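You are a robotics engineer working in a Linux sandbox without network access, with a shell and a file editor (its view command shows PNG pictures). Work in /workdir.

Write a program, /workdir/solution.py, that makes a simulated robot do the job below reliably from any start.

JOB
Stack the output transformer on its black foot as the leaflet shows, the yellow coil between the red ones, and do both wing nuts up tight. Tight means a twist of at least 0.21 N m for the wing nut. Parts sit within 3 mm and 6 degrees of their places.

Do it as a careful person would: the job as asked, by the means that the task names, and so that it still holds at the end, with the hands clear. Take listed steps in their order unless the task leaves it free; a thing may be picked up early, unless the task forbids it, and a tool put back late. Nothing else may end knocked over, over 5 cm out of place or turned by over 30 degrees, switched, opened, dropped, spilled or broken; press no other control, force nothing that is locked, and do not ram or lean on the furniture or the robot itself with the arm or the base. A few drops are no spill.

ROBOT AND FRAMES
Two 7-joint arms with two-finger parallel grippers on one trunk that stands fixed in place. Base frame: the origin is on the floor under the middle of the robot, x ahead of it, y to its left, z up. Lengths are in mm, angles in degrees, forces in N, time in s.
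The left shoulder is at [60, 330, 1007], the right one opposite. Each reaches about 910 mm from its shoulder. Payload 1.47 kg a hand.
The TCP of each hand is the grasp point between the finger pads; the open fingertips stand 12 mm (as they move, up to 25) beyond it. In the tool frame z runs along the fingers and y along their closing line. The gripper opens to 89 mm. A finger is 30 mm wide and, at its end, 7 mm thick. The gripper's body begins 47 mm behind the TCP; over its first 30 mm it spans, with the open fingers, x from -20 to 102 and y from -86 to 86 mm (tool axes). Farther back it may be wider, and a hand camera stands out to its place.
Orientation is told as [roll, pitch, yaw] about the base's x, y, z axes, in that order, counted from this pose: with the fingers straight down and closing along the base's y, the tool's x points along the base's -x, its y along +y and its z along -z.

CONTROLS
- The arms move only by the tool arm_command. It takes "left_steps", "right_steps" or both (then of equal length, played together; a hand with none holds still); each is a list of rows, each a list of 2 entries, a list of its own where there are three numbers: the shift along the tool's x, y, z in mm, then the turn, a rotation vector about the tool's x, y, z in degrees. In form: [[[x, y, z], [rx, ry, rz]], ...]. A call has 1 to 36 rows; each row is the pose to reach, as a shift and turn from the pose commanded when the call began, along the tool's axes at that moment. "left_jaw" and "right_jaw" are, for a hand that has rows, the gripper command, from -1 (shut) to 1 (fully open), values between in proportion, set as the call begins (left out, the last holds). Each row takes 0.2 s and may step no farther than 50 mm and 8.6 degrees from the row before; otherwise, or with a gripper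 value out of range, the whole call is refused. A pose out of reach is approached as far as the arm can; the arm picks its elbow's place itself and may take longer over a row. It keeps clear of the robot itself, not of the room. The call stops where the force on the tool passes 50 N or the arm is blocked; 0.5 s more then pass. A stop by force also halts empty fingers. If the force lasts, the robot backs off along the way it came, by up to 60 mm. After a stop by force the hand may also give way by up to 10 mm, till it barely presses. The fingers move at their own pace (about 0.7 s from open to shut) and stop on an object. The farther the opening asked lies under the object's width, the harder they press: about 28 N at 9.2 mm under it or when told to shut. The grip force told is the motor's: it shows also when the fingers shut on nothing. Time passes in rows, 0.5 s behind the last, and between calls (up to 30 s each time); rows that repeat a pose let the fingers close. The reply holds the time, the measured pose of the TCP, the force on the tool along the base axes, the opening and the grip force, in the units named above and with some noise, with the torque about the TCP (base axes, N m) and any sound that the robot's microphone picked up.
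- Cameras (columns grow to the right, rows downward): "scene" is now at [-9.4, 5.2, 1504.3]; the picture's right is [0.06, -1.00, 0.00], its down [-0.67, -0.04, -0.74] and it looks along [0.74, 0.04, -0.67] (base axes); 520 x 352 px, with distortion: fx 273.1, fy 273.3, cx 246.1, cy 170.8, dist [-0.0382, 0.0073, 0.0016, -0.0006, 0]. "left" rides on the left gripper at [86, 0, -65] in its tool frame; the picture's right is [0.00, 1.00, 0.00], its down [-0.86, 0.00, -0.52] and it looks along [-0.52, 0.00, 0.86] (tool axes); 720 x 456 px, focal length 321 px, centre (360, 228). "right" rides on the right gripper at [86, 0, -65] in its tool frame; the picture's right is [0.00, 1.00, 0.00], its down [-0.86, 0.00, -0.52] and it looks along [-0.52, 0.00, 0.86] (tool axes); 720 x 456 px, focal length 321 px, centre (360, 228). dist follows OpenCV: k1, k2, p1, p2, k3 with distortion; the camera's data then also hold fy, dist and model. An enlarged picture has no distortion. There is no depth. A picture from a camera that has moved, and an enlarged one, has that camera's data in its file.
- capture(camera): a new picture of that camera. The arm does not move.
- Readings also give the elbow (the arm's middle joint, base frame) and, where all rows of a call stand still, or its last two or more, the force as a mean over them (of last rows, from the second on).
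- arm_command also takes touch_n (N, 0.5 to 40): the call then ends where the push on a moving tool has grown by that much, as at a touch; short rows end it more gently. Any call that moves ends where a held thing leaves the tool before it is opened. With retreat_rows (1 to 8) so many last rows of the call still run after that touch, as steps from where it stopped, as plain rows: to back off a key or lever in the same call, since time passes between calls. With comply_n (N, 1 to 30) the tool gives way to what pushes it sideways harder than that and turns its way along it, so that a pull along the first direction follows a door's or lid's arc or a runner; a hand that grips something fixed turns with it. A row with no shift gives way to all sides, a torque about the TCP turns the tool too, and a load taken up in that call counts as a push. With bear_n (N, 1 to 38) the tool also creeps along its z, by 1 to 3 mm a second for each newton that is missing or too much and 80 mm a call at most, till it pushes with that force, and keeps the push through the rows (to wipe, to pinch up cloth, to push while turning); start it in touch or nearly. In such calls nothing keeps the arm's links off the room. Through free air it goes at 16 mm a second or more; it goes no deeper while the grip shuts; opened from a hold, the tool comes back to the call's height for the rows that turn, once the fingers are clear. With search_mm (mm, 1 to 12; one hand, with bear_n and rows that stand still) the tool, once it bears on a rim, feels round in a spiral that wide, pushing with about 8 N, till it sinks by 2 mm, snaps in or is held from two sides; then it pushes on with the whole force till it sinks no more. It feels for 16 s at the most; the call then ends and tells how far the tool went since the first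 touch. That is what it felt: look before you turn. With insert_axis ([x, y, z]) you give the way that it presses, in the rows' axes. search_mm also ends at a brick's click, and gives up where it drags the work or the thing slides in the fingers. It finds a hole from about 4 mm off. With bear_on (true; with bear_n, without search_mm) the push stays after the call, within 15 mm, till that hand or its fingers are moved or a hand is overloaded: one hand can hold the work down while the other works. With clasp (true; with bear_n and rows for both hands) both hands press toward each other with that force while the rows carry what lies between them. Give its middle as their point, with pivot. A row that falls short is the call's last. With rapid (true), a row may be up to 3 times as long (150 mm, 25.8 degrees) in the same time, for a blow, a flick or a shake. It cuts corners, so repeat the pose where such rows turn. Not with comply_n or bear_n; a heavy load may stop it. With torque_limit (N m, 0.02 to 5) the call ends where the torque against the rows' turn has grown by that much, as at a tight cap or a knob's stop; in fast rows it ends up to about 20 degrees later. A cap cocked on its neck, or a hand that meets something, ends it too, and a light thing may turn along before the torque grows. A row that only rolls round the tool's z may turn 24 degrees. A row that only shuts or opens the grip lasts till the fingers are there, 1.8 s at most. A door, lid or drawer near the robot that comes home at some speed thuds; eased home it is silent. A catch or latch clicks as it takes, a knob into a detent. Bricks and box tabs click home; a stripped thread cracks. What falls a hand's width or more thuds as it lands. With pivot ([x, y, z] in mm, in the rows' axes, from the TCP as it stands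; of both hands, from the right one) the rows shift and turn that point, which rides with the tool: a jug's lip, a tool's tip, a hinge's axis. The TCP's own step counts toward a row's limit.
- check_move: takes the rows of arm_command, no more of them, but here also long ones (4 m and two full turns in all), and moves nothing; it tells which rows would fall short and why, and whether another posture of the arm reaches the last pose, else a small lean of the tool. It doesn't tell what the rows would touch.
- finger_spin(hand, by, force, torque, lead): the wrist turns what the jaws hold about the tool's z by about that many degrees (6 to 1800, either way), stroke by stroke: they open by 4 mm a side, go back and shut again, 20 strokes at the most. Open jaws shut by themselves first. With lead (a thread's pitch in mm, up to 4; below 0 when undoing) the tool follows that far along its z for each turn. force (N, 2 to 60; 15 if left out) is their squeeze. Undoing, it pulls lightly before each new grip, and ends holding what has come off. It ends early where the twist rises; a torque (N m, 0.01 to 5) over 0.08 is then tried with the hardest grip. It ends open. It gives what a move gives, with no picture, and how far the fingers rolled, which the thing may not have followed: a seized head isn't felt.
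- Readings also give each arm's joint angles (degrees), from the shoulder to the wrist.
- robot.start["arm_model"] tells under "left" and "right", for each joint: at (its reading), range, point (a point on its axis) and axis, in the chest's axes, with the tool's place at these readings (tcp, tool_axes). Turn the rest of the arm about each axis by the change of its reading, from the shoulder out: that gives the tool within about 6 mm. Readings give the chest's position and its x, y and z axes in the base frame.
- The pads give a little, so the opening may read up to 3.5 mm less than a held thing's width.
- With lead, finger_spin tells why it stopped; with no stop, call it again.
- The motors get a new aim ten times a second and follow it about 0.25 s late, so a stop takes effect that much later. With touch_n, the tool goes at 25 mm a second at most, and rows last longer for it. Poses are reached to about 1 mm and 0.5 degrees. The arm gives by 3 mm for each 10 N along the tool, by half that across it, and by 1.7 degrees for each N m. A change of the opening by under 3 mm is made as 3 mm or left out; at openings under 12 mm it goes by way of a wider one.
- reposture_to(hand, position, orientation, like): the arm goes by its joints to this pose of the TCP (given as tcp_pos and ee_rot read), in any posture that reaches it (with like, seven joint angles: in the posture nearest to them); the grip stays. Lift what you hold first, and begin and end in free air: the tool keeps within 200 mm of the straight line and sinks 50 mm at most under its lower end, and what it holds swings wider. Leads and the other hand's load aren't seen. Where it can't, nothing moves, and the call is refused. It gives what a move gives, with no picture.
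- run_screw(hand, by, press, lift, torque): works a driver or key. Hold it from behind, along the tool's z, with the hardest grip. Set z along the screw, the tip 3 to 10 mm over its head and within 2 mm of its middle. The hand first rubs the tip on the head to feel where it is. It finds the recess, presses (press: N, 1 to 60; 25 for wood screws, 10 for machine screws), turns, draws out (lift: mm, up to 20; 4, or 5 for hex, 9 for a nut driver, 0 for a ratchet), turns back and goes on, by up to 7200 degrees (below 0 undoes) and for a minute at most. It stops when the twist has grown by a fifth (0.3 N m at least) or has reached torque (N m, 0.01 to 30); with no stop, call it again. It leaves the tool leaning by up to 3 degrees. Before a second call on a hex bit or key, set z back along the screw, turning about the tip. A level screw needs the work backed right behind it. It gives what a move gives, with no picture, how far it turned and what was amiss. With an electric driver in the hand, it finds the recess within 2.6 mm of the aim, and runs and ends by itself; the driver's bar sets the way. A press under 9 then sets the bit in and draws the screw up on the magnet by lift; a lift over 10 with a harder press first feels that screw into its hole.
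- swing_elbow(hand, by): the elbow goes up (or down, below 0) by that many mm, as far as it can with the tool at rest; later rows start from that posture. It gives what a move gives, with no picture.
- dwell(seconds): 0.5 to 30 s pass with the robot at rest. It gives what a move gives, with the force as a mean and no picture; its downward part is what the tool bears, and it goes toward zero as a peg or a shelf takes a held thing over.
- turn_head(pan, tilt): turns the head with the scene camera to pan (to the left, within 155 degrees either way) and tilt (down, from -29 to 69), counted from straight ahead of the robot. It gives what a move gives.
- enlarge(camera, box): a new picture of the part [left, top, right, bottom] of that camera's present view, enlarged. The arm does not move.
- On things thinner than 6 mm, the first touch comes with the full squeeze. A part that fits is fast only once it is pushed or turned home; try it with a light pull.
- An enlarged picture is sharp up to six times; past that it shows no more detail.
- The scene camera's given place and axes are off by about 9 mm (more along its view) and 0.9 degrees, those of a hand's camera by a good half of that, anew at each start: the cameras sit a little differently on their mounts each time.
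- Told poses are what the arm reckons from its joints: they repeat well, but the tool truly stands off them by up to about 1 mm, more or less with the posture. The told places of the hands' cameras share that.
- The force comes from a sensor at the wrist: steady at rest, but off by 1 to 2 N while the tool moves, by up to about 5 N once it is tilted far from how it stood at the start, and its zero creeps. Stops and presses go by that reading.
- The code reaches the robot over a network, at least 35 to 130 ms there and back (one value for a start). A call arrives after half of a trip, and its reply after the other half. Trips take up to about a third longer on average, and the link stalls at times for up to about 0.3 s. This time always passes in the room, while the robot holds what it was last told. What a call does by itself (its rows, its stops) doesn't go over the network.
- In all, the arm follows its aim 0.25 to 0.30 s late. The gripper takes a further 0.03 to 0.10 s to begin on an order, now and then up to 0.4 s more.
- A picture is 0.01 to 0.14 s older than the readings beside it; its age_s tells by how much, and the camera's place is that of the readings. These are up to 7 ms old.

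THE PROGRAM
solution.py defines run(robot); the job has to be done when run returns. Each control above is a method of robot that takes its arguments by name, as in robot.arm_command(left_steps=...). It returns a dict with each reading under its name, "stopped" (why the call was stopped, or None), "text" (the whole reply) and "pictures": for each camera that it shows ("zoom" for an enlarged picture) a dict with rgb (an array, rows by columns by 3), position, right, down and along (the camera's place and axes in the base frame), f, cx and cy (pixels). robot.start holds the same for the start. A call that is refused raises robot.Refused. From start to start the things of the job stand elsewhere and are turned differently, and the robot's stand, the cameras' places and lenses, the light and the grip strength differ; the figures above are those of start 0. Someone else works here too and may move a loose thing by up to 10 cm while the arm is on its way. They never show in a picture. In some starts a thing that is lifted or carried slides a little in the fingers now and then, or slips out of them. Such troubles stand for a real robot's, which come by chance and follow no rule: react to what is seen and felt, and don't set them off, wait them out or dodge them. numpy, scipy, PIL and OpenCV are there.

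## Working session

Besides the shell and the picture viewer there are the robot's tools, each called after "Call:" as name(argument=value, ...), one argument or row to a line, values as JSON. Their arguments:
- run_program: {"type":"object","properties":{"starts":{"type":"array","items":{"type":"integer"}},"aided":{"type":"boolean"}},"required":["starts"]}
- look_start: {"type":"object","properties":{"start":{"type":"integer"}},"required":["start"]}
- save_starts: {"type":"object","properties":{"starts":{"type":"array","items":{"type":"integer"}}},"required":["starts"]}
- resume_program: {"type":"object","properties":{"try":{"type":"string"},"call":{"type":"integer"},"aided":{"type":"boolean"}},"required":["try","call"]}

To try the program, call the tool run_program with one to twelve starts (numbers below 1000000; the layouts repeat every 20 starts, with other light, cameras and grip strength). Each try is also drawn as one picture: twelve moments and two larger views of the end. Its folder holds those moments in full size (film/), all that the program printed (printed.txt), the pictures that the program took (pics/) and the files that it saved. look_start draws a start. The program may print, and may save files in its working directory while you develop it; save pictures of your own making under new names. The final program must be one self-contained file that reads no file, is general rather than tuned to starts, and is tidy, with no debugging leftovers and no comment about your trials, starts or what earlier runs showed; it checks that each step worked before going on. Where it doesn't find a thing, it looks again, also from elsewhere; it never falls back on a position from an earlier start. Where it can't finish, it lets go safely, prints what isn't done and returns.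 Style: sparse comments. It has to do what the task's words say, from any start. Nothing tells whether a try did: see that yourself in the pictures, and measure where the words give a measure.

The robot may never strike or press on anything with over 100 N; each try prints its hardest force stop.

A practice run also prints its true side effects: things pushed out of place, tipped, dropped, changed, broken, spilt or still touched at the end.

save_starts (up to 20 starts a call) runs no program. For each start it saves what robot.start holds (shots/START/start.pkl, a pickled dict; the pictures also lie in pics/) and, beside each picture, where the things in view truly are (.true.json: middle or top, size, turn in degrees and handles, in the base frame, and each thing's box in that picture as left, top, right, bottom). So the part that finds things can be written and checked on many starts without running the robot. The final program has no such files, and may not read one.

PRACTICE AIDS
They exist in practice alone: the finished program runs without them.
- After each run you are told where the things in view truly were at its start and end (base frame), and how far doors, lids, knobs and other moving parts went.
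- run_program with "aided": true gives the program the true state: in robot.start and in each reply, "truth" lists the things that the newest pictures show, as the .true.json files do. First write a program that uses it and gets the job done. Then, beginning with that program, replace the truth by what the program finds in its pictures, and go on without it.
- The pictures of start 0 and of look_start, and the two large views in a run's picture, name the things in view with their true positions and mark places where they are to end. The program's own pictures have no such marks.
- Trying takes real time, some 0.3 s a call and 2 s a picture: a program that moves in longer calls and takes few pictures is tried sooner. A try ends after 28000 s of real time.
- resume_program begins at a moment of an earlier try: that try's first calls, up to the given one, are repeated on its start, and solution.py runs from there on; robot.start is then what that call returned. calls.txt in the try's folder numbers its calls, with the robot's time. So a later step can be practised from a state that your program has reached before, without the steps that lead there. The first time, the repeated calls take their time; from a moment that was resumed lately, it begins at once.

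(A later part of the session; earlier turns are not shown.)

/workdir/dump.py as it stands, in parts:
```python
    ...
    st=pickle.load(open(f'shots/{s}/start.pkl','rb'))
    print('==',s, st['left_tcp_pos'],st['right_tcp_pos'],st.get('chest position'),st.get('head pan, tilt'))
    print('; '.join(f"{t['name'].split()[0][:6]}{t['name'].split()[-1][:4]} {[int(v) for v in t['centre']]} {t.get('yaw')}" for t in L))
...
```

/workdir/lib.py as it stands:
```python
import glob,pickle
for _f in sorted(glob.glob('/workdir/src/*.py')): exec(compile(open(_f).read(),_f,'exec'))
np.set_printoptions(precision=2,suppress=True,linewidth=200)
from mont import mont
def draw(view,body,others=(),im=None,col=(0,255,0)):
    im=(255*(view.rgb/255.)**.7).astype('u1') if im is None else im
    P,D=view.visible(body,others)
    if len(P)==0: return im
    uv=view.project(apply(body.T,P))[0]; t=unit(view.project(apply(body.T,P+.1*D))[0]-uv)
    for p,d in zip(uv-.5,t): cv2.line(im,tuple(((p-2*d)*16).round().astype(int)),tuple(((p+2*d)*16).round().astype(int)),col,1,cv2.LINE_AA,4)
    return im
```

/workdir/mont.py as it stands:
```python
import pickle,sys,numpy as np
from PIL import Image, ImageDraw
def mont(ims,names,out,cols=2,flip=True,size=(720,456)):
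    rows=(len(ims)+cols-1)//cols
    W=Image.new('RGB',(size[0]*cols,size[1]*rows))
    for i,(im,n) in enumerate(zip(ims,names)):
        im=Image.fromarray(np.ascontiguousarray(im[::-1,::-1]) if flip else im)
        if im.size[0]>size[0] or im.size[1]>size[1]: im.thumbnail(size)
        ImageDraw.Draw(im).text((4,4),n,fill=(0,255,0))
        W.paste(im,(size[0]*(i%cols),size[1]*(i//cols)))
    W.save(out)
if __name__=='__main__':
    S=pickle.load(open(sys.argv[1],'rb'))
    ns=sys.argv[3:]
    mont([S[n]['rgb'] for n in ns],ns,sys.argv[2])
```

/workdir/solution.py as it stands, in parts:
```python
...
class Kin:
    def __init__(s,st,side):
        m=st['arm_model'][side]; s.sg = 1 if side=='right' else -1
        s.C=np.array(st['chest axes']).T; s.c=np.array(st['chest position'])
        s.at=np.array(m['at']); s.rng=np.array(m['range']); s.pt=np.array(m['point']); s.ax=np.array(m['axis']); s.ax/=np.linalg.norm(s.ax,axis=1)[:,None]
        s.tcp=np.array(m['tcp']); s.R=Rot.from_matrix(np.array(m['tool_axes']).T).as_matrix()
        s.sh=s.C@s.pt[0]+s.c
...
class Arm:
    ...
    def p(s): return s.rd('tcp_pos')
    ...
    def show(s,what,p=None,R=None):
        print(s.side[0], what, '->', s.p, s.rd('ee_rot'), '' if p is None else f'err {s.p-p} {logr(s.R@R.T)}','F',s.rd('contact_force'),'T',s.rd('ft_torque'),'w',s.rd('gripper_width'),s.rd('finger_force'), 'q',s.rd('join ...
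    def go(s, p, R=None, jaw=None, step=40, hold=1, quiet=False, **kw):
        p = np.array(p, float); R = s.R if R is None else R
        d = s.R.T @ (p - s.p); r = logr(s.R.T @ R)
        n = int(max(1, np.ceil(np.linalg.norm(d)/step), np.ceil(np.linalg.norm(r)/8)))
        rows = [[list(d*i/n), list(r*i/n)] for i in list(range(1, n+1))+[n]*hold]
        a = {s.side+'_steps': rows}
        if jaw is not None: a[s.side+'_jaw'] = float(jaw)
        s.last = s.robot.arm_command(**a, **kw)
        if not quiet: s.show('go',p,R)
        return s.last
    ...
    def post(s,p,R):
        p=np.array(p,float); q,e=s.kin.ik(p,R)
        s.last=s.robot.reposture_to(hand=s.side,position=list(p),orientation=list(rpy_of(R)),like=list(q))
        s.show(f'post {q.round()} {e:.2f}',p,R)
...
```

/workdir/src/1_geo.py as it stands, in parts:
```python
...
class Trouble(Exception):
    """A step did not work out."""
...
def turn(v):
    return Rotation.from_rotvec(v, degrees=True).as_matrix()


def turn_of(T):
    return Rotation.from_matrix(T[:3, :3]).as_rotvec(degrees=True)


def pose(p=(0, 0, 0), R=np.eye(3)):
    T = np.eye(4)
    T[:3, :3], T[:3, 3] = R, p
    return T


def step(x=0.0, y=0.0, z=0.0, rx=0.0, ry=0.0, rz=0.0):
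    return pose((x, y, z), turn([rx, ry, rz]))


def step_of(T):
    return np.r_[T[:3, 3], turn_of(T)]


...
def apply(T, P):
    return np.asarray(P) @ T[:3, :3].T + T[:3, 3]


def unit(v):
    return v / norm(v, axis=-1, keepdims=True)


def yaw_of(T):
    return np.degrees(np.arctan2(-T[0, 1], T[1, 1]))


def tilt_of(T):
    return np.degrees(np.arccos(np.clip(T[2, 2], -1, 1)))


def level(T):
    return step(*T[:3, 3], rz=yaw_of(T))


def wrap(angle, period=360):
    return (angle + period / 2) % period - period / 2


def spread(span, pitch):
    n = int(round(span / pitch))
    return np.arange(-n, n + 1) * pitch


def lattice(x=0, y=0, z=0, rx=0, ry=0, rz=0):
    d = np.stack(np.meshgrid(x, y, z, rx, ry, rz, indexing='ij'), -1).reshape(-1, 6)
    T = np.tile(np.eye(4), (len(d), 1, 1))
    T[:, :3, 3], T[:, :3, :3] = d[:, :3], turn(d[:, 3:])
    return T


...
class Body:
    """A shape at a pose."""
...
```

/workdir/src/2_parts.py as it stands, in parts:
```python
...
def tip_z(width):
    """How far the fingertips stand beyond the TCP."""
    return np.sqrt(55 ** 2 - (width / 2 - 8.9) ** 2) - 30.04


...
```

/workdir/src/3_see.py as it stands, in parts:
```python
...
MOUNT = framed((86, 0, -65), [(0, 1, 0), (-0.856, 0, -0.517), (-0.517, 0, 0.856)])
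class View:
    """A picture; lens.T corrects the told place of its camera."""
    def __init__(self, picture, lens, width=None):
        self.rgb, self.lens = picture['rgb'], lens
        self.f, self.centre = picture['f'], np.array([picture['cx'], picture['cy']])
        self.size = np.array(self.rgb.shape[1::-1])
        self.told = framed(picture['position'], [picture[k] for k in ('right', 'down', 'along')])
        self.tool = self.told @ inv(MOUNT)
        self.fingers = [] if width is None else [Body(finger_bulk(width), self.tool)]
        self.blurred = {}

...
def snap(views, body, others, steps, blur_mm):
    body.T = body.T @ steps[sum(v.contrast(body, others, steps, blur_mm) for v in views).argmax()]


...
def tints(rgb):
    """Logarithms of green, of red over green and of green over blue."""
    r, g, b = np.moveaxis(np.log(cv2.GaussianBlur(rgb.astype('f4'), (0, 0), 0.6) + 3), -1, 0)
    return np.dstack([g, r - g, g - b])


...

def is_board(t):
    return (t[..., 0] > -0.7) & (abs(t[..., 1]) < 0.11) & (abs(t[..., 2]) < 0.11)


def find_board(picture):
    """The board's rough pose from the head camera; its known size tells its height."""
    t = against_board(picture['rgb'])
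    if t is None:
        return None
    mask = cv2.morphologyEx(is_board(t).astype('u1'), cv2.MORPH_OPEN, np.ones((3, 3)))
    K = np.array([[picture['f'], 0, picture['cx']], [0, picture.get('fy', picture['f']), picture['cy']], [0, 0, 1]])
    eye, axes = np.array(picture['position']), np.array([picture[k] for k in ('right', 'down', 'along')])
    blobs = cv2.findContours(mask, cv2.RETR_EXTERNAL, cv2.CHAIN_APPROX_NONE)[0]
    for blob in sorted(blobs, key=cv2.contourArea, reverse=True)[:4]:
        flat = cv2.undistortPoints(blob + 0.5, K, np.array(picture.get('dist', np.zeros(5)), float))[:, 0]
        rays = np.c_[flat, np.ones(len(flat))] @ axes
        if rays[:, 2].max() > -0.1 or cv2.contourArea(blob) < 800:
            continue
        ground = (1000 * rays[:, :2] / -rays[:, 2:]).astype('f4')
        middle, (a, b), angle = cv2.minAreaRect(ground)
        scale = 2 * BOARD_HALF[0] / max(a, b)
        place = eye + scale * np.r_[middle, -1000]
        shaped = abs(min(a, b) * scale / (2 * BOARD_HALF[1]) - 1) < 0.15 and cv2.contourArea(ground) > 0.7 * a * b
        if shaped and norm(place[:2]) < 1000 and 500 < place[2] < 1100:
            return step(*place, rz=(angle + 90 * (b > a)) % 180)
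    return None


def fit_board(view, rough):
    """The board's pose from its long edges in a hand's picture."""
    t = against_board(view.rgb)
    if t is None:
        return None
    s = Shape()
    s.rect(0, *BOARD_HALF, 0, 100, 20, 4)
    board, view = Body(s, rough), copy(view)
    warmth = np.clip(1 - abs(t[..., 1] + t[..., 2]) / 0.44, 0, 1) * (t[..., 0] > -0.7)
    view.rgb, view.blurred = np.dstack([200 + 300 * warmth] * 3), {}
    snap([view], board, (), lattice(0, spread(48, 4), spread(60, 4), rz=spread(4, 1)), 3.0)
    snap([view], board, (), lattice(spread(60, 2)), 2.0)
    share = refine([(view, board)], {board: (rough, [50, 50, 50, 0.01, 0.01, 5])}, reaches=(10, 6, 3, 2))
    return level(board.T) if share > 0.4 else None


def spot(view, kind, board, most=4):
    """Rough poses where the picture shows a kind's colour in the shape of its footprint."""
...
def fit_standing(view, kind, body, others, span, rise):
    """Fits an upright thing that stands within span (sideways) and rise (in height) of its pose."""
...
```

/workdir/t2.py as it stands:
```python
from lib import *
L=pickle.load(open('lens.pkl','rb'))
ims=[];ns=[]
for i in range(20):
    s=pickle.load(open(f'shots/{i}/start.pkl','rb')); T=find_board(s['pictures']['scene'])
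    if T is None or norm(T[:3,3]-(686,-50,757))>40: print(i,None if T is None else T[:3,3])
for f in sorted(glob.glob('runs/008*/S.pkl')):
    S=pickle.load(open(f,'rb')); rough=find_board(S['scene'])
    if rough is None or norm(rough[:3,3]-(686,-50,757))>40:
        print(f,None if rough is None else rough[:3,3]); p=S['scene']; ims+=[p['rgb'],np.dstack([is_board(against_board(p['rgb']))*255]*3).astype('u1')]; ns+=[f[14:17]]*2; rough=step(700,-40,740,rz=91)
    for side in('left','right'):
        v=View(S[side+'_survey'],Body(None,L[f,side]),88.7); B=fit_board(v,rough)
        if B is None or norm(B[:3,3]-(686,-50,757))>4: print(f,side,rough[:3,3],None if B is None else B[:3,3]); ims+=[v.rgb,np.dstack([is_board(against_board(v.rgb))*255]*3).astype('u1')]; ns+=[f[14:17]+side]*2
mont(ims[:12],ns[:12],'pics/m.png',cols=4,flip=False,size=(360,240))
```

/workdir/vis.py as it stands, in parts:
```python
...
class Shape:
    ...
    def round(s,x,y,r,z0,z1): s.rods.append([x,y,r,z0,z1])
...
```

View /workdir/pics/m.png

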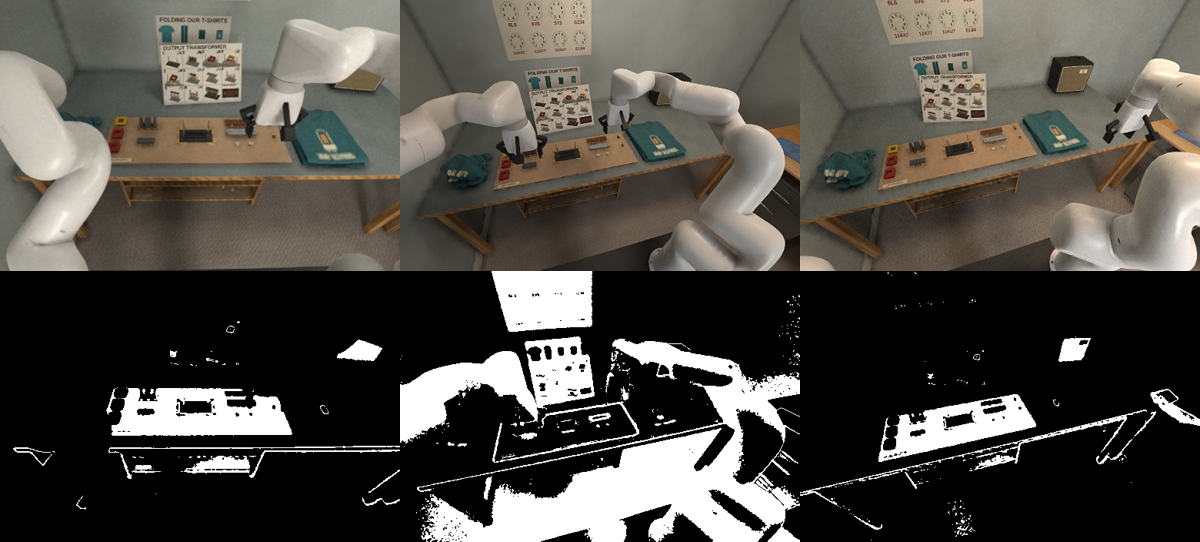

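```bash
cd /workdir && python3 - <<'EOF'
s=open('src/3_see.py').read()
a=s.index("def is_board"); b=s.index("def fit_board")
s=s[:a]+'''def find_board(picture):
    """The board's rough pose from the head camera; its known size tells its height."""
    t = tints(picture['rgb'])
    K = np.array([[picture['f'], 0, picture['cx']], [0, picture['fy'], picture['cy']], [0, 0, 1]])
    eye, axes = np.array(picture['position']), np.array([picture[k] for k in ('right', 'down', 'along')])
    found = []
    for tan in product((0.12, 0.17, 0.22, 0.27, 0.32), (0.18, 0.23, 0.28, 0.33, 0.38)):
        mask = (t[..., 0] > 3.9) & (abs(t[..., 1:] - tan) < 0.1).all(-1)
        mask = cv2.morphologyEx(mask.astype('u1'), cv2.MORPH_OPEN, np.ones((3, 3)))
        for blob in cv2.findContours(mask, cv2.RETR_EXTERNAL, cv2.CHAIN_APPROX_NONE)[0]:
            if cv2.contourArea(blob) < 800:
                continue
            flat = cv2.undistortPoints(blob + 0.5, K, np.array(picture['dist'], float))[:, 0]
            rays = np.c_[flat, np.ones(len(flat))] @ axes
            ground = (1000 * rays[:, :2] / np.maximum(-rays[:, 2:], 0.05)).astype('f4')
            middle, (a, b), angle = cv2.minAreaRect(ground)
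            scale = 2 * BOARD_HALF[0] / max(a, b)
            place, fill = eye + scale * np.r_[middle, -1000], cv2.contourArea(ground) / (a * b)
            shaped = fill > 0.7 and abs(min(a, b) * scale / (2 * BOARD_HALF[1]) - 1) < 0.15
            if shaped and norm(place[:2]) < 1000 and 500 < place[2] < 1100:
                found.append((fill, *place, (angle + 90 * (b > a)) % 180))
    if not found:
        return None
    _, x, y, z, yaw = np.median(sorted(found)[len(found) // 2:], axis=0)
    return step(x, y, z, rz=yaw)


'''+s[b:]
s=s.replace("lattice(spread(60, 2)), 2.0)","lattice(spread(90, 2)), 2.0)").replace("most=4","most=5")
s+='''def fit_held(view, kind, body, others):
    """Fits a part between the pads, where it may have slid or swung."""
    start = body.T
    span, pitch = (8, 1.0) if kind.small else (12, 1.5)
    swing = spread(21, 3) if kind.small else spread(16, 2)
    pivot = step(z=kind.height / 2)
    steps = pivot @ lattice(spread(span, pitch), 0, spread(span, pitch), ry=swing) @ inv(pivot)
    best, share = start, 0
    for wide in (False, True):
        body.T = start
        if wide:
            snap([view], body, others, steps, 0.7 * pitch)
        sd = [3, 0.3, 3, 0.4, 3, 0.01 if kind is COLLAR else 1]
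        got = refine([(view, body)], {body: (body.T, sd)}, others, (1.5, 1, 0.7, 0.5))
        if got > share + 0.04 * wide:
            best, share = body.T, got
    body.T = best
    return share


'''
open('src/3_see.py','w').write(s)
EOF
cat > src/4_hand.py <<'EOF'
# ---------------------------------------------------------------- the arms

DOWN = np.diag([-1.0, 1.0, -1.0])
OPEN = 89.0


def attitude(yaw, lean=0.0):
    """Fingers down; a lean raises the camera's side."""
    return turn([0, 0, yaw]) @ turn([0, lean, 0]) @ DOWN


def raised(T, by):
    return pose(by * UP) @ T


def at_height(T, z):
    return raised(T, z - T[2, 3])


class Hand:
    def __init__(self, robot, side):
        start = robot.start
        self.robot, self.side, self.sign = robot, side, 1 if side == 'left' else -1
        joint = np.array(start['arm_model'][side]['point'][0])
        self.shoulder = np.array(start['chest position']) + joint @ np.array(start['chest axes'])
        self.lens = Body(None, np.eye(4))
        self.reply, self.bias = start, np.zeros(3)
        self.aim = self.tool

    def read(self, name):
        return np.array(self.reply[f'{self.side}_{name}'])

    @property
    def tool(self):
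        R = Rotation.from_euler('xyz', self.read('ee_rot'), degrees=True).as_matrix() @ DOWN
        return pose(self.read('tcp_pos') + self.bias, R)

    @property
    def width(self):
        return float(self.read('gripper_width'))

    def wrist(self, T):
        return apply(T, (0, 0, -246.8)) - self.shoulder

    def spare_reach(self, T):
        w = self.wrist(T)
        a = w @ T[:3, 2]
        return 648.8 - np.hypot(a, np.sqrt(w @ w - a * a) - 76)

    def bearing(self, T):
        x, y = T[:2, 3] - self.shoulder[:2]
        return np.degrees(np.arctan2(y, x))

    def roll(self, T):
        """The last joint's angle from the middle of its range, counted like the yaw."""
        return wrap(yaw_of(T) - self.bearing(T) - 180)

    def ease(self, T, spare=4.0):
        """The pose, tipped about the fingertips just enough to lie within reach."""
        for _ in range(6):
            lack = spare - self.spare_reach(T)
            if lack < 0.05:
                break
            tip = pose(apply(T, (0, 0, 22)))
            T = tip @ pose(R=turn(unit(np.cross(self.wrist(T), UP)) * min(lack / 4.6, 8))) @ inv(tip) @ T
        return T

    def send(self, poses, width=None, **options):
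        """Plays one row for each pose and gives the reason if the call was stopped."""
        for i in range(0, len(poses), 36):
            rows = [step_of(inv(self.aim) @ T).reshape(2, 3).tolist() for T in poses[i:i + 36]]
            call = {f'{self.side}_steps': rows, **options}
            if width is not None:
                call[f'{self.side}_jaw'] = float(np.clip(2 * width / OPEN - 1, -1, 1))
            self.reply = self.robot.arm_command(**call)
            self.aim = poses[i:i + 36][-1]
            if self.reply['stopped'] or 'bear_n' in options or 'measured one' in self.reply['text']:
                self.aim = self.tool
            if self.reply['stopped']:
                return self.reply['stopped']
        return None

    def path(self, goals, pace):
        """Rows through the goals, rolling the way that the wrist allows."""
        rows, a = [self.aim], self.aim
        for b in goals:
            by = self.roll(b) - self.roll(a) + self.bearing(b) - self.bearing(a)
            rest = turn_of(inv(a) @ step(rz=-by) @ b)
            n = int(max(norm(b[:3, 3] - a[:3, 3]) / pace, abs(by) / 8, norm(rest) / 8) * 6) + 1
            fine = [self.ease(pose(a[:3, 3] + s * (b[:3, 3] - a[:3, 3]),
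                                   turn([0, 0, s * by]) @ a[:3, :3] @ turn(s * rest)))
                    for s in np.arange(1, n + 1) / n]
            for T, following in zip(fine, fine[1:]):
                d = step_of(inv(rows[-1]) @ following)
                if norm(d[:3]) > pace or norm(d[3:]) > 8.3:
                    rows.append(T)
            rows.append(fine[-1])
            a = b
        return rows[1:]

    def go(self, *goals, width=None, pace=45.0, exact=False):
        """A move through free air. An exact one ends with a step that clears the motors' dead band."""
        if exact:
            goals = (*goals[:-1], raised(goals[-1], 2.5) @ step(rz=1.2), raised(goals[-1], 2.5) @ step(rz=1.2), goals[-1])
        rows = self.path(goals, pace)
        why = self.send(rows + rows[-1:] * exact, width)
        if why:
            raise Trouble(why)

    def lower(self, goal, slow, touch=5.0):
        """Straight down to the goal, slowly where slow(height left) says so; tells if it touched."""
        left, rows = self.aim[2, 3] - goal[2, 3], []
        while left > 0:
            left -= 1.3 if slow(left) else 4.0
            rows.append(self.ease(raised(goal, max(left, 0))))
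        return self.send(rows or [self.ease(goal)], touch_n=touch)

    def jaws(self, width):
        self.send([self.aim], width)

    def reposture(self, T):
        rpy = Rotation.from_matrix(T[:3, :3] @ DOWN).as_euler('xyz', degrees=True)
        like = [-self.sign * self.bearing(T), 25, 0, 75, 0, 70, self.sign * self.roll(T)]
        self.reply = self.robot.reposture_to(hand=self.side, position=T[:3, 3].tolist(),
                                             orientation=rpy.tolist(), like=[float(q) for q in like])
        self.aim = self.tool
        if self.reply['stopped']:
            raise Trouble(self.reply['stopped'])

    def shoot(self, box=None):
        if box is None:
            self.reply = self.robot.capture(camera=self.side)
        else:
            self.reply = self.robot.enlarge(camera=self.side, box=[int(round(v)) for v in box])
        view = View(self.reply['pictures'][self.side if box is None else 'zoom'], self.lens, self.width)
        shift = view.tool[:3, 3] - self.tool[:3, 3]
        self.bias, self.aim = self.bias + shift, pose(shift) @ self.aim
        return view

    def zoom(self, points):
        """A close-up of the points."""
        Q = apply(inv(self.tool @ MOUNT @ self.lens.T), points)
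        uv = np.clip((360, 228) + 321 * Q[:, :2] / np.maximum(Q[:, 2:], 10), 0, (720, 456))
        full = np.array([720, 456])
        half = full / 2 * np.clip((np.ptp(uv, axis=0) / full).max(), 1 / 6, 0.98)
        middle = np.clip((uv.min(0) + uv.max(0)) / 2, half, full - half)
        return self.shoot([*middle - half, *middle + half])

    def calibrate(self):
        views = [self.shoot(box) for box in ((100, 250, 310, 383), (410, 250, 620, 383))]
        for view in views:
            view.fingers = []
        return calibrate(views) > 0.8


EOF
cat > src/5_job.py <<'EOF'
# ---------------------------------------------------------------- the job

class Part(Body):
    def __init__(self, kind, T):
        super().__init__(kind.shape, T)
        self.kind = kind

    def corners(self, margin):
        P = self.shape.marks[:, :3]
        return apply(self.T, list(product(*zip(P.min(0) - margin, P.max(0) + margin))))


class Place:
    """Where a part goes: x and z in its host's frame, and over what depth it is guided there."""

    def __init__(self, kind, x, z, depth, host=FOOT):
        self.kind, self.x, self.z, self.depth, self.host = kind, x, z, depth, host
        self.over_studs = host is FOOT and kind is not CORE


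CHANNEL_Z = POCKET_Z + 50.8 + 12.7 + 2.0 - CHANNEL.height
COLLAR_Z = CHANNEL_Z + CHANNEL.height
STRIP_Z = COLLAR_Z + COLLAR.height
THREAD_Z = STUD_TOP - 9.0
LEAFLET = [
    Place(CORE, 0, POCKET_Z, 10.7 - POCKET_Z),
    *[Place(kind, 0, 12.7 + 12.1 * i, 38.1 - 12.1 * i, CORE) for i, kind in enumerate((RED, YELLOW, RED))],
    Place(BAR, 0, 50.8, 0, CORE),
    Place(CHANNEL, 0, CHANNEL_Z, STUD_TOP - CHANNEL_Z),
    *[Place(COLLAR, x, COLLAR_Z, STUD_TOP - COLLAR_Z) for x in (STUD_X, -STUD_X)],
    Place(STRIP, 0, STRIP_Z, STUD_TOP - STRIP_Z),
    *[Place(NUT, x, THREAD_Z, STUD_TOP - THREAD_Z) for x in (STUD_X, -STUD_X)],
]
LOOSE = (CORE, RED, YELLOW, BAR, CHANNEL, COLLAR, STRIP, NUT)
SURE = 0.55


class Job:
    def __init__(self, robot):
        self.robot = robot
        self.hands = [Hand(robot, side) for side in ('left', 'right')]
        self.board = self.active = self.measured_by = None
        self.stack, self.loose, self.done = [], [], 0

    @property
    def foot(self):
        return self.stack[0]

    @property
    def floor(self):
        return self.board[2, 3]

    @property
    def things(self):
        return self.stack + self.loose

    # ---- looking round

    def lookout(self, hand, along=0.0, ahead=0.0):
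        T = self.board @ step(hand.sign * (200 + along), 25 - ahead, 240)
        return pose(T[:3, 3], attitude(yaw_of(self.board) + 90, 22))

    def prepare(self):
        for hand in self.hands:
            ready = hand.shoulder + (460, -80 * hand.sign, np.clip(hand.aim[2, 3] - hand.shoulder[2], 15, 95))
            hand.go(pose(ready, hand.aim[:3, :3]), width=OPEN)
        for head in (None, (0, 45), (25, 40), (-25, 40), (0, 30), (0, 58)):
            if head:
                self.robot.turn_head(pan=head[0], tilt=head[1])
            self.board = find_board(self.robot.capture(camera='scene')['pictures']['scene'])
            if self.board is not None:
                break
        else:
            raise Trouble('the board was not found')
        for hand in self.hands:
            hand.reposture(hand.ease(self.lookout(hand)))
            for along, ahead in ((0, 0), (-60, 40), (40, -30), (-100, -30)):
                hand.go(self.lookout(hand, along, ahead))
                if hand.calibrate() and self.survey(hand):
                    break
            else:
                raise Trouble('the foot was not found')

    def survey(self, hand):
        view = hand.shoot()
        if not self.stack:
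            board = fit_board(view, self.board)
            if board is None:
                return False
            for _, T in spot(view, FOOT, board, 2):
                foot = Part(FOOT, T)
                fit_standing(view, FOOT, foot, (), 12, 3)
                if fit_standing(hand.zoom(foot.corners(5)), FOOT, foot, (), 6, 6) > 0.45:
                    foot.T = step(*foot.T[:3, 3], rz=yaw_of(board) + wrap(yaw_of(foot.T) - yaw_of(board), 180))
                    self.stack, self.board = [foot], at_height(board, foot.T[2, 3])
                    break
            else:
                return False
        for kind in LOOSE:
            self.gather(view, kind)
        return True

    def gather(self, view, kind, hand=None):
        """Notes the loose parts of a kind that a picture shows; a hand checks them close up."""
        for likeness, T in spot(view, kind, self.board):
            part = Part(kind, T)
            share = fit_standing(view, kind, part, self.stack, 5 if kind.small else 12, 3 * (kind.stand > 0))
            if hand and share > 0.3 and not self.on_foot(part):
                share = fit_standing(hand.zoom(part.corners(8)), kind, part, self.stack, 5, kind.stand)
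            part.share = share + likeness / 2
            rivals = [p for p in self.loose if norm(p.T[:2, 3] - part.T[:2, 3]) < min(p.kind.half) + min(kind.half)]
            if share > SURE and not self.on_foot(part) and all(p.share < part.share for p in rivals):
                self.loose = [p for p in self.loose if p not in rivals] + [part]

    def on_foot(self, part):
        return (abs(apply(inv(self.foot.T), part.T[:3, 3])[:2]) < (70, 20)).all()

    def find(self, kind, near=None):
        """A loose part of the kind; if none is known, the hands look for it from several places."""
        near = self.foot.T if near is None else near
        hands = sorted(self.hands, key=lambda h: norm(h.shoulder - near[:3, 3]))
        stations = [(h, *s) for s in ((0, 0), (90, -70), (-90, 70), (90, 70), (-160, -70)) for h in hands]
        while True:
            known = [p for p in self.loose if p.kind is kind]
            if known:
                return max(known, key=lambda p: p.share)
            if not stations:
                raise Trouble(f'no {kind.name} was found')
            hand, along, ahead = stations.pop(0)
            self.cross(hand, self.lookout(hand, along, ahead))
            self.gather(hand.shoot(), kind, hand)

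    # ---- getting about

    def park(self, hand):
        T = self.board @ step(hand.sign * 320, 120, 230)
        self.cross(hand, pose(T[:3, 3], attitude(hand.bearing(T) + 180 + hand.roll(hand.aim) / 2)))

    def cross(self, hand, goal, width=OPEN):
        """Takes an empty hand over the studs to the goal, with the other one out of its way."""
        if hand is not self.active:
            self.active, = [h for h in self.hands if h is not hand]
            self.park(self.active)
            self.active = hand
        high = self.floor + STUD_TOP + 50
        over = [at_height(T, high) for T in (hand.aim, goal) if T[2, 3] < high]
        if hand.aim[2, 3] < high and hand.width < width - 3:
            hand.go(over.pop(0))
        hand.go(*over, goal, width=width)

    def seat(self, place):
        host = next(p for p in self.stack if p.kind is place.host)
        return host.T @ step(place.x, 0, place.z)

    def grip(self, part, yaw, lean):
        """The tool's pose for taking a part, turned by yaw from the part's own frame."""
        kind, T = part.kind, level(part.T)
        low = max(kind.low, min(self.floor - T[2, 3], 0) + 1.2) + 12 * np.sin(np.radians(abs(lean)))
        middle = (max(low, 0) + kind.height) / 2
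        R = attitude(yaw, lean)
        return T @ pose(middle * UP - R[:, 2] * (tip_z(kind.width) - (middle - low) / -R[2, 2]), R)

    def plan(self, part, place):
        """The hand, grip and turn at the seat that serve with the least lean."""
        options = []
        turns = range(0, 360, part.kind.symmetry)
        for hand, yaw, seat_yaw in product(self.hands, turns, range(0, 360, 30 if part.kind.small else 180)):
            for lean in range(0, 22):
                take = self.grip(part, yaw, lean)
                put = self.seat(place) @ step(rz=seat_yaw - yaw) @ inv(level(part.T)) @ take
                if hand.spare_reach(raised(put, place.depth + 10)) >= 8:
                    tipped = norm(turn_of(inv(take) @ hand.ease(raised(take, 8))))
                    rolls = abs(hand.roll(take)), abs(hand.roll(put))
                    if tipped < 3.5 and max(rolls) < 160:
                        options.append((lean + tipped + sum(rolls) / 100, hand, yaw, lean, seat_yaw))
                    break
        return min(options, key=lambda o: o[0])[1:] if options else None

    # ---- taking and placing

    def measure_stack(self, view, others=(), sd=0.5):
        foot, before = self.foot, self.foot.T
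        others = self.stack + list(others)
        if sd > 1:
            snap([view], foot, others, lattice(spread(4, 1), spread(4, 1), spread(2, 1)), 0.8)
        share = refine([(view, foot)], {foot: (before, [sd, sd, sd / 2, sd / 5, sd / 5, sd])}, others)
        for part in self.stack[1:]:
            part.T = foot.T @ inv(before) @ part.T
        return share

    def take(self, hand, part, yaw, lean):
        """Looks again from just above, grips the part and tells if it was still there."""
        kind = part.kind
        opening = kind.width + 14
        above = kind.height - max(kind.low, -5) + 4
        self.cross(hand, raised(self.grip(part, yaw, lean), above + 22))
        for _ in range(3):
            before = part.T
            if fit_standing(hand.zoom(part.corners(9)), kind, part, self.things, 7, 3 * (kind.stand > 0)) < SURE:
                return False
            part.T = part.T @ step(rz=wrap(yaw_of(before) - yaw_of(part.T)) - wrap(yaw_of(before) - yaw_of(part.T), kind.symmetry))
            moved = step_of(inv(before) @ part.T)
            if norm(moved[:3]) < 6 and abs(moved[5]) < 15:
                break
            hand.go(raised(self.grip(part, yaw, lean), above + 22))
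        take = self.grip(part, yaw, lean)
        hand.go(raised(take, above), width=opening, exact=True)
        if hand.lower(take, lambda left: left < 3, 6):
            raise Trouble(f'the fingers met something at the {kind.name}')
        hand.jaws(0)
        if not -4 < hand.width - kind.width < 2:
            raise Trouble(f'the {kind.name} was not gripped')
        self.loose.remove(part)
        part.T = level(part.T) @ step(rz=yaw)
        part.held = inv(hand.tool) @ part.T
        return True

    def carry(self, hand, part, hover):
        """Low along the front of the foot, then up and in between or over the studs."""
        start = hand.aim
        low = self.floor + 32 - part.held[2, 3] * start[2, 2]
        clearance = np.hypot(*part.kind.half) + 35
        x, y, _ = apply(inv(self.foot.T), start[:3, 3])
        front = max(clearance, 75)
        if abs(x) < STUD_X + clearance and y < front - 20:
            low = max(hover[2, 3], low + STUD_TOP - 20)
        corner = apply(self.foot.T, (x, front, 0))
        stage = pose(hover[:3, 3] + front * self.foot.T[:3, 1], hover[:3, :3])
        hand.go(raised(start, 6), pace=3)
        hand.go(at_height(start, low), at_height(pose(corner, start[:3, :3]), low),
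                at_height(stage, low), stage, hover, pace=32, exact=True)

    def sight_held(self, hand, part, place):
        """Measures the held part and what it goes on in the same picture."""
        part.T = hand.tool @ part.held
        host = next(p for p in self.stack if p.kind is place.host)
        entry = self.seat(place) @ step(z=place.depth)
        points = np.vstack([part.corners(5), Part(part.kind, raised(entry, -12)).corners(3)])
        view = hand.zoom(points)
        if fit_held(view, part.kind, part, self.stack) < 0.4:
            raise Trouble(f'the {part.kind.name} was not seen in the hand')
        part.held = inv(view.tool) @ part.T
        if host is self.foot:
            self.measure_stack(view, [part])
        else:
            refine([(view, host)], {host: (host.T, [0.5, 0.5, 0.2, 0.1, 0.1, 0.5])}, self.stack + [part])

    def seated_tool(self, part, place, seat_yaw):
        return self.seat(place) @ step(rz=seat_yaw) @ inv(part.held)

    def insert(self, hand, part, place, seat_yaw):
        kind = part.kind
        gap = place.depth + (14 if kind.small else 9)
        self.carry(hand, part, raised(self.seated_tool(part, place, seat_yaw), gap))
        for attempt in range(4):
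            for _ in range(3):
                self.sight_held(hand, part, place)
                goal = self.seated_tool(part, place, seat_yaw)
                off = step_of(inv(raised(goal, gap)) @ hand.tool)
                if norm(off[:3]) < 3 and norm(off[3:]) < 3:
                    break
                hand.go(raised(goal, gap), exact=True)
            over = hand.ease(raised(goal, place.depth + 3))
            hand.go(over, exact=True)
            hand.lower(raised(goal, -3), lambda left: left < 7 or left > place.depth - 1)
            short = hand.tool[2, 3] - goal[2, 3]
            if short > 2.5 and attempt and place.depth:
                hand.send([hand.aim] * 5, bear_n=6, search_mm=3, insert_axis=(-hand.aim[2, :3]).tolist())
                short = hand.tool[2, 3] - goal[2, 3]
            if short < 2.5:
                part.T = hand.tool @ part.held
                return
            hand.go(raised(hand.aim, gap - short), pace=5)
        raise Trouble(f'the {kind.name} does not go in')

    def release(self, hand, part):
        hand.jaws(part.kind.width + 10)
        clear = max(part.kind.height - part.kind.low, 0) + 20
        over = at_height(hand.aim, max(hand.aim[2, 3] + clear, self.floor + STUD_TOP + 32))
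        hand.go(over, pace=15)
        hand.jaws(OPEN)

    def confirm(self, hand, part, place):
        seat = self.seat(place)
        view = hand.zoom(np.vstack([part.corners(8), apply(self.foot.T, [(place.x, 0, STUD_TOP + 5)])]))
        part.T = step(*seat[:3, 3], rz=yaw_of(part.T))
        self.stack.append(part)
        share = refine([(view, part)], {part: (part.T, [2, 2, 1, 0.3, 0.3, 0.01 if part.kind is COLLAR else 3])}, self.stack)
        if place.host is FOOT:
            self.measure_stack(view)
        off = step_of(inv(self.seat(place)) @ part.T)
        if share < 0.4 or norm(off[:3]) > 2.5:
            self.stack.pop()
            raise Trouble(f'the {part.kind.name} does not sit in its place')

    def build(self, place):
        near = None
        for _ in range(4):
            part = self.find(place.kind, near)
            plan = self.plan(part, place)
            if plan is None:
                raise Trouble(f'the {place.kind.name} is out of reach')
            hand, yaw, lean, seat_yaw = plan
            if hand is not self.measured_by:
                self.cross(hand, pose(apply(self.foot.T, (0, 30, STUD_TOP + 50)), attitude(yaw_of(self.foot.T) + 90, 10)))
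                self.measure_stack(hand.zoom(self.foot.corners(5)), sd=2)
                self.measured_by = hand
            if self.take(hand, part, yaw, lean):
                self.insert(hand, part, place, seat_yaw)
                self.release(hand, part)
                self.confirm(hand, part, place)
                return
            self.loose.remove(part)
            near = part.T
        raise Trouble(f'the {place.kind.name} was not taken')

    def work(self):
        if not self.stack:
            self.prepare()
        while self.done < len(LEAFLET):
            self.build(LEAFLET[self.done])
            self.done += 1


def run(robot):
    job = Job(robot)
    try:
        job.work()
    except Trouble as trouble:
        print('Not done:', trouble)
EOF
cat > dev.py <<'EOF'


# ---- DEV TAIL
import pickle, time, os, traceback
np.set_printoptions(precision=2, suppress=True, linewidth=220)
LOG = open('log.txt', 'w'); CALLS = [0]; NOW = [0]; PICS = []
def log(*a): print(CALLS[0], '%.0fs' % NOW[0], *a, file=LOG, flush=True)
def ps(T): return '[%.1f %.1f %.1f y%.1f t%.1f]' % (*T[:3, 3], yaw_of(T), min(tilt_of(T), 180 - tilt_of(T)))
def kname(b): return b.kind.name if hasattr(b, 'kind') else '-'
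class Spy:
    def __init__(s, r): s.r = r; s.start = r.start; s.Refused = r.Refused
    def __getattr__(s, n):
        if n in ('r',) or n.startswith('__'): raise AttributeError(n)
        def f(**k):
            r = getattr(s.r, n)(**k); CALLS[0] += 1; NOW[0] = r.get('time_s', NOW[0])
            if n in ('arm_command', 'reposture_to'):
                side = k.get('hand') or ('left' if 'left_steps' in k else 'right')
                o = {a: (np.round(b, 2).tolist() if not isinstance(b, str) else b) for a, b in k.items() if not a.endswith('steps') and a not in ('hand', 'position', 'orientation', 'like')}
                x = [l for l in r['text'].split('\n') if not l.startswith(('left', 'right', 'chest', 'head', 'time_s'))]
                log('   >', side[0], len(k.get(side + '_steps', [])), o or '', r[side + '_tcp_pos'], r[side + '_ee_rot'], 'F', r[side + '_contact_force'], 'Tz', r[side + '_ft_torque'][2], 'w', r[side + '_gripper_width'], ' '.join(x)[:170])
            return r
        return f
_refine = refine
def refine(sights, priors, others=(), reaches=(2, 1.2, 0.7, 0.5)):
    q = _refine(sights, priors, others, reaches); v, b = sights[0]
    if v.f > 330:
        if not hasattr(v, 'n'): v.n = CALLS[0]; cv2.imwrite('z%03d.png' % v.n, v.rgb[..., ::-1]); PICS.append((v.n, dict(told=v.told, f=v.f, centre=v.centre, lens=v.lens.T, fingers=v.fingers), []))
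        PICS[[p[0] for p in PICS].index(v.n)][2].append((kname(b), b.T.copy(), q, [(kname(o), o.T.copy()) for o in others if o is not b]))
        log('     fit', kname(b), ps(b.T), '%.2f' % q, 'z%03d' % v.n)
    return q
def wrapm(name):
    f = getattr(Job, name)
    def g(self, *a, **k):
        if name == 'build':
            rs = [h.robot for h in self.hands] + [self.robot]; self.robot = None
            for h in self.hands: h.robot = None
            st = dict(board=self.board, done=self.done, act=getattr(self.active, 'side', None), by=getattr(self.measured_by, 'side', None),
                      stack=[(p.kind.name, p.T) for p in self.stack], loose=[(p.kind.name, p.T, p.share) for p in self.loose],
                      hands=[(h.shoulder, h.lens.T, h.bias, h.aim) for h in self.hands])
            pickle.dump(st, open('state%03d.pkl' % CALLS[0], 'wb')); self.robot = rs[0]
            for h in self.hands: h.robot = rs[0]
            log('BUILD', self.done, a[0].kind.name, '' if self.done else [(p.kind.name, ps(p.T), round(p.share, 2)) for p in self.loose])
        try: r = f(self, *a, **k)
        except Trouble as t: log('TROUBLE in', name, t); raise
        if name == 'plan' and r: log('  plan', r[0].side, r[1:])
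        if name == 'sight_held': log('  held', step_of(inv(pose(R=DOWN)) @ a[1].held))
        if name == 'confirm': log('  seat off', step_of(inv(self.seat(a[2])) @ a[1].T))
        return r
    setattr(Job, name, g)
for n in ('build', 'plan', 'take', 'insert', 'confirm', 'sight_held'): wrapm(n)
_run = run; _init = Job.__init__
def run(robot):
    robot = Spy(robot)
    if STATE:
        st = pickle.load(open(STATE, 'rb')) if isinstance(STATE, str) else pickle.loads(STATE); CALLS[0] = FROM
        robot.start = dict(robot.start, arm_model={s: dict(point=[[0, 0, 0]]) for s in ('left', 'right')})
        def init(self, r):
            _init(self, r); K = {k.name: k for k in LOOSE + (FOOT,)}; H = {h.side: h for h in self.hands}
            self.board, self.done, self.active, self.measured_by = st['board'], st['done'], H.get(st['act']), H.get(st['by'])
            self.stack = [Part(K[n], T) for n, T in st['stack']]
            for n, T, q in st['loose']: self.loose.append(Part(K[n], T)); self.loose[-1].share = q
            for h, x in zip(self.hands, st['hands']): h.shoulder, h.lens.T, h.bias, h.aim = x
        Job.__init__ = init
    try: _run(robot)
    except Exception: log(traceback.format_exc()); print(traceback.format_exc()[-600:])
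    pickle.dump([(n, {k: v for k, v in d.items() if k != 'fingers'}, f) for n, d, f in PICS], open('fits.pkl', 'wb'))
EOF
cat > mk.sh <<'EOF'
#!/bin/bash
# ./mk.sh final | ./mk.sh [runs/xxx/stateNNN.pkl] ; optional patch.py appended in dev builds
cd /workdir
if [ "$1" = final ]; then cat src/*.py > solution.py; exit; fi
cat src/*.py > solution.py
[ -f patch.py ] && cat patch.py >> solution.py
cat dev.py >> solution.py
if [ -n "$1" ]; then python3 -c "
import sys,re
print('STATE =',repr(open('$1','rb').read())); print('FROM =',int(re.findall(r'state(\d+)','$1')[0]))" >> solution.py; else echo "STATE = None" >> solution.py; fi
EOF
chmod +x mk.sh; ./mk.sh; python3 t2.py
```

```text
9 [704.06 -74.   729.97]
12 [724.54 -56.55 705.9 ]
runs/008_start104/S.pkl [696.74 -86.17 725.87]Traceback (most recent call last):
  File "/workdir/t2.py", line 10, in <module>
    print(f,None if rough is None else rough[:3,3]); p=S['scene']; ims+=[p['rgb'],np.dstack([is_board(against_board(p['rgb']))*255]*3).astype('u1')]; ns+=[f[14:17]]*2; rough=step(700,-40,740,rz=91)
                                                                                             ^^^^^^^^
NameError: name 'is_board' is not defined. Did you mean: 'fit_board'?
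```

Call:
run_program(
  starts=[0],
)

```text
start 0: the program ran to its end; ended at 8 s after 6 calls; force stops 0; side effects: none; picture: runs/011_start0/film.png
truly, at the start (base frame, mm): three-legged iron core middle [756.0, 170.0, 782.0], turned -90.0 degrees; red coil middle [706.0, 305.0, 763.0], turned -90.0 degrees; yellow coil middle [788.0, 305.0, 763.0], turned -90.0 degrees; red coil middle [624.0, 305.0, 763.0], turned -90.0 degrees; iron bar middle [656.0, 170.0, 771.0], turned -90.0 degrees; steel clamp channel middle [711.0, -260.0, 768.0], turned -90.0 degrees; terminal strip middle [781.0, -260.0, 770.0], turned -90.0 degrees; white collar middle [641.0, -230.0, 764.0], turned -90.0 degrees; white collar middle [641.0, -290.0, 764.0], turned -90.0 degrees; wing nut middle [691.0, -410.0, 766.0], turned -20.0 degrees; wing nut middle [771.0, -410.0, 766.0], turned 10.0 degrees; teal t-shirt middle [684.0, 491.0, 789.0], its own corners (two of the hem, then the upper outer ends) [[692.0, 398.0, 748.0], [665.0, 502.0, 747.0], [813.0, 411.0, 757.0], [624.0, 422.0, 746.0]], the middle of its top edge [716.0, 602.0, 750.0], 12% lying open; transformer foot middle [696.0, -50.0, 808.0], turned -90.0 degrees; transformer board middle [686.0, -50.0, 758.0], turned -90.0 degrees
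truly, at the end (base frame, mm): three-legged iron core middle [756.0, 170.0, 782.0], turned -90.0 degrees; red coil middle [706.0, 305.0, 763.0], turned -90.0 degrees; yellow coil middle [788.0, 305.0, 763.0], turned -90.0 degrees; red coil middle [624.0, 305.0, 763.0], turned -90.0 degrees; iron bar middle [656.0, 170.0, 771.0], turned -90.0 degrees; steel clamp channel middle [711.0, -260.0, 768.0], turned -90.0 degrees; terminal strip middle [781.0, -260.0, 770.0], turned -90.0 degrees; white collar middle [641.0, -230.0, 764.0], turned -90.0 degrees; white collar middle [641.0, -290.0, 764.0], turned -90.0 degrees; wing nut middle [691.0, -410.0, 766.0], turned -20.0 degrees; wing nut middle [771.0, -410.0, 766.0], turned 10.0 degrees; transformer foot middle [696.0, -50.0, 808.0], turned -90.0 degrees; transformer board middle [686.0, -50.0, 758.0], turned -90.0 degrees; teal t-shirt middle [684.0, 491.0, 789.0], its own corners (two of the hem, then the upper outer ends) [[692.0, 398.0, 748.0], [665.0, 502.0, 747.0], [813.0, 411.0, 757.0], [624.0, 422.0, 746.0]], the middle of its top edge [716.0, 602.0, 750.0], 12% lying open
, 250, 620, 383))]
             ~~~~~~~~~~^^^^^
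  File "solution.py", line 704, in shoot
    view = View(self.reply['pictures'][self.side if box is None else 'zoom'], self.lens, self.width)
                                                                                         ^^^^^^^^^^
  File "solution.py", line 609, in width
    return float(self.read('gripper_width'))
                 ~~~~~~~~~^^^^^^^^^^^^^^^^^
  File "solution.py", line 600, in read
    return np.array(self.reply[f'{self.side}_{name}'])
                    ~~~~~~~~~~^^^^^^^^^^^^^^^^^^^^^^^
KeyError: 'left_gripper_width'
```

```bash
cd /workdir && python3 - <<'EOF'
s=open('src/4_hand.py').read()
a=s.index("        if box is None:\n            self.reply"); b=s.index("        return view\n")
s=s[:a]+'''        if box is None:
            picture = self.robot.capture(camera=self.side)['pictures'][self.side]
        else:
            picture = self.robot.enlarge(camera=self.side, box=[int(round(v)) for v in box])['pictures']['zoom']
        view = View(picture, self.lens, self.width)
        self.offsets.append(view.tool[:3, 3] - self.read('tcp_pos'))
        shift = np.median(self.offsets[-15:], axis=0) - self.bias
        self.bias, self.aim = self.bias + shift, pose(shift) @ self.aim
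'''+s[b:]
s=s.replace("self.reply, self.bias = start, np.zeros(3)","self.reply, self.bias, self.offsets = start, np.zeros(3), []")
open('src/4_hand.py','w').write(s)
s=open('dev.py').read()
s=s.replace("h.shoulder, h.lens.T, h.bias, h.aim = x","h.shoulder, h.lens.T, h.bias, h.aim = x; h.offsets = [h.bias] * 5")
open('dev.py','w').write(s)
EOF
./mk.sh
```

```text
(no output)
```

Call:
run_program(
  starts=[0],
)

```text
start 0: the program ran to its end; ended at 211 s after 136 calls; force stops 0; side effects: none; picture: runs/012_start0/film.png
truly, at the start (base frame, mm): three-legged iron core middle [756.0, 170.0, 782.0], turned -90.0 degrees; red coil middle [706.0, 305.0, 763.0], turned -90.0 degrees; yellow coil middle [788.0, 305.0, 763.0], turned -90.0 degrees; red coil middle [624.0, 305.0, 763.0], turned -90.0 degrees; iron bar middle [656.0, 170.0, 771.0], turned -90.0 degrees; steel clamp channel middle [711.0, -260.0, 768.0], turned -90.0 degrees; terminal strip middle [781.0, -260.0, 770.0], turned -90.0 degrees; white collar middle [641.0, -230.0, 764.0], turned -90.0 degrees; white collar middle [641.0, -290.0, 764.0], turned -90.0 degrees; wing nut middle [691.0, -410.0, 766.0], turned -20.0 degrees; wing nut middle [771.0, -410.0, 766.0], turned 10.0 degrees; teal t-shirt middle [684.0, 491.0, 789.0], its own corners (two of the hem, then the upper outer ends) [[692.0, 398.0, 748.0], [665.0, 502.0, 747.0], [813.0, 411.0, 757.0], [624.0, 422.0, 746.0]], the middle of its top edge [716.0, 602.0, 750.0], 12% lying open; transformer foot middle [696.0, -50.0, 808.0], turned -90.0 degrees; transformer board middle [686.0, -50.0, 758.0], turned -90.0 degrees
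truly, at the end (base frame, mm): three-legged iron core middle [696.0, -50.0, 786.0], turned -89.0 degrees; red coil middle [695.0, -51.0, 804.0], turned -90.0 degrees; yellow coil middle [696.0, -51.0, 792.0], turned -89.0 degrees; red coil middle [695.0, -51.0, 780.0], turned -89.0 degrees; iron bar middle [695.0, -50.0, 818.0], turned -90.0 degrees; steel clamp channel middle [700.0, -261.0, 770.0], turned -90.0 degrees; terminal strip middle [781.0, -260.0, 770.0], turned -90.0 degrees; white collar middle [641.0, -230.0, 764.0], turned -90.0 degrees; white collar middle [641.0, -290.0, 764.0], turned -90.0 degrees; wing nut middle [691.0, -410.0, 766.0], turned -20.0 degrees; wing nut middle [771.0, -410.0, 766.0], turned 10.0 degrees; transformer foot middle [696.0, -50.0, 808.0], turned -90.0 degrees; transformer board middle [686.0, -50.0, 758.0], turned -90.0 degrees; teal t-shirt middle [684.0, 491.0, 789.0], its own corners (two of the hem, then the upper outer ends) [[692.0, 398.0, 748.0], [665.0, 502.0, 747.0], [813.0, 411.0, 757.0], [624.0, 422.0, 746.0]], the middle of its top edge [716.0, 602.0, 750.0], 12% lying open; folded teal t-shirt middle [713.0, -628.0, 754.0], turned -91.0 degrees; folded teal t-shirt middle [707.0, -633.0, 774.0], turned -89.0 degrees
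Not done: stopped in row 5 (right hand): the held thing left the tool; the commanded pose is now the measured one
```

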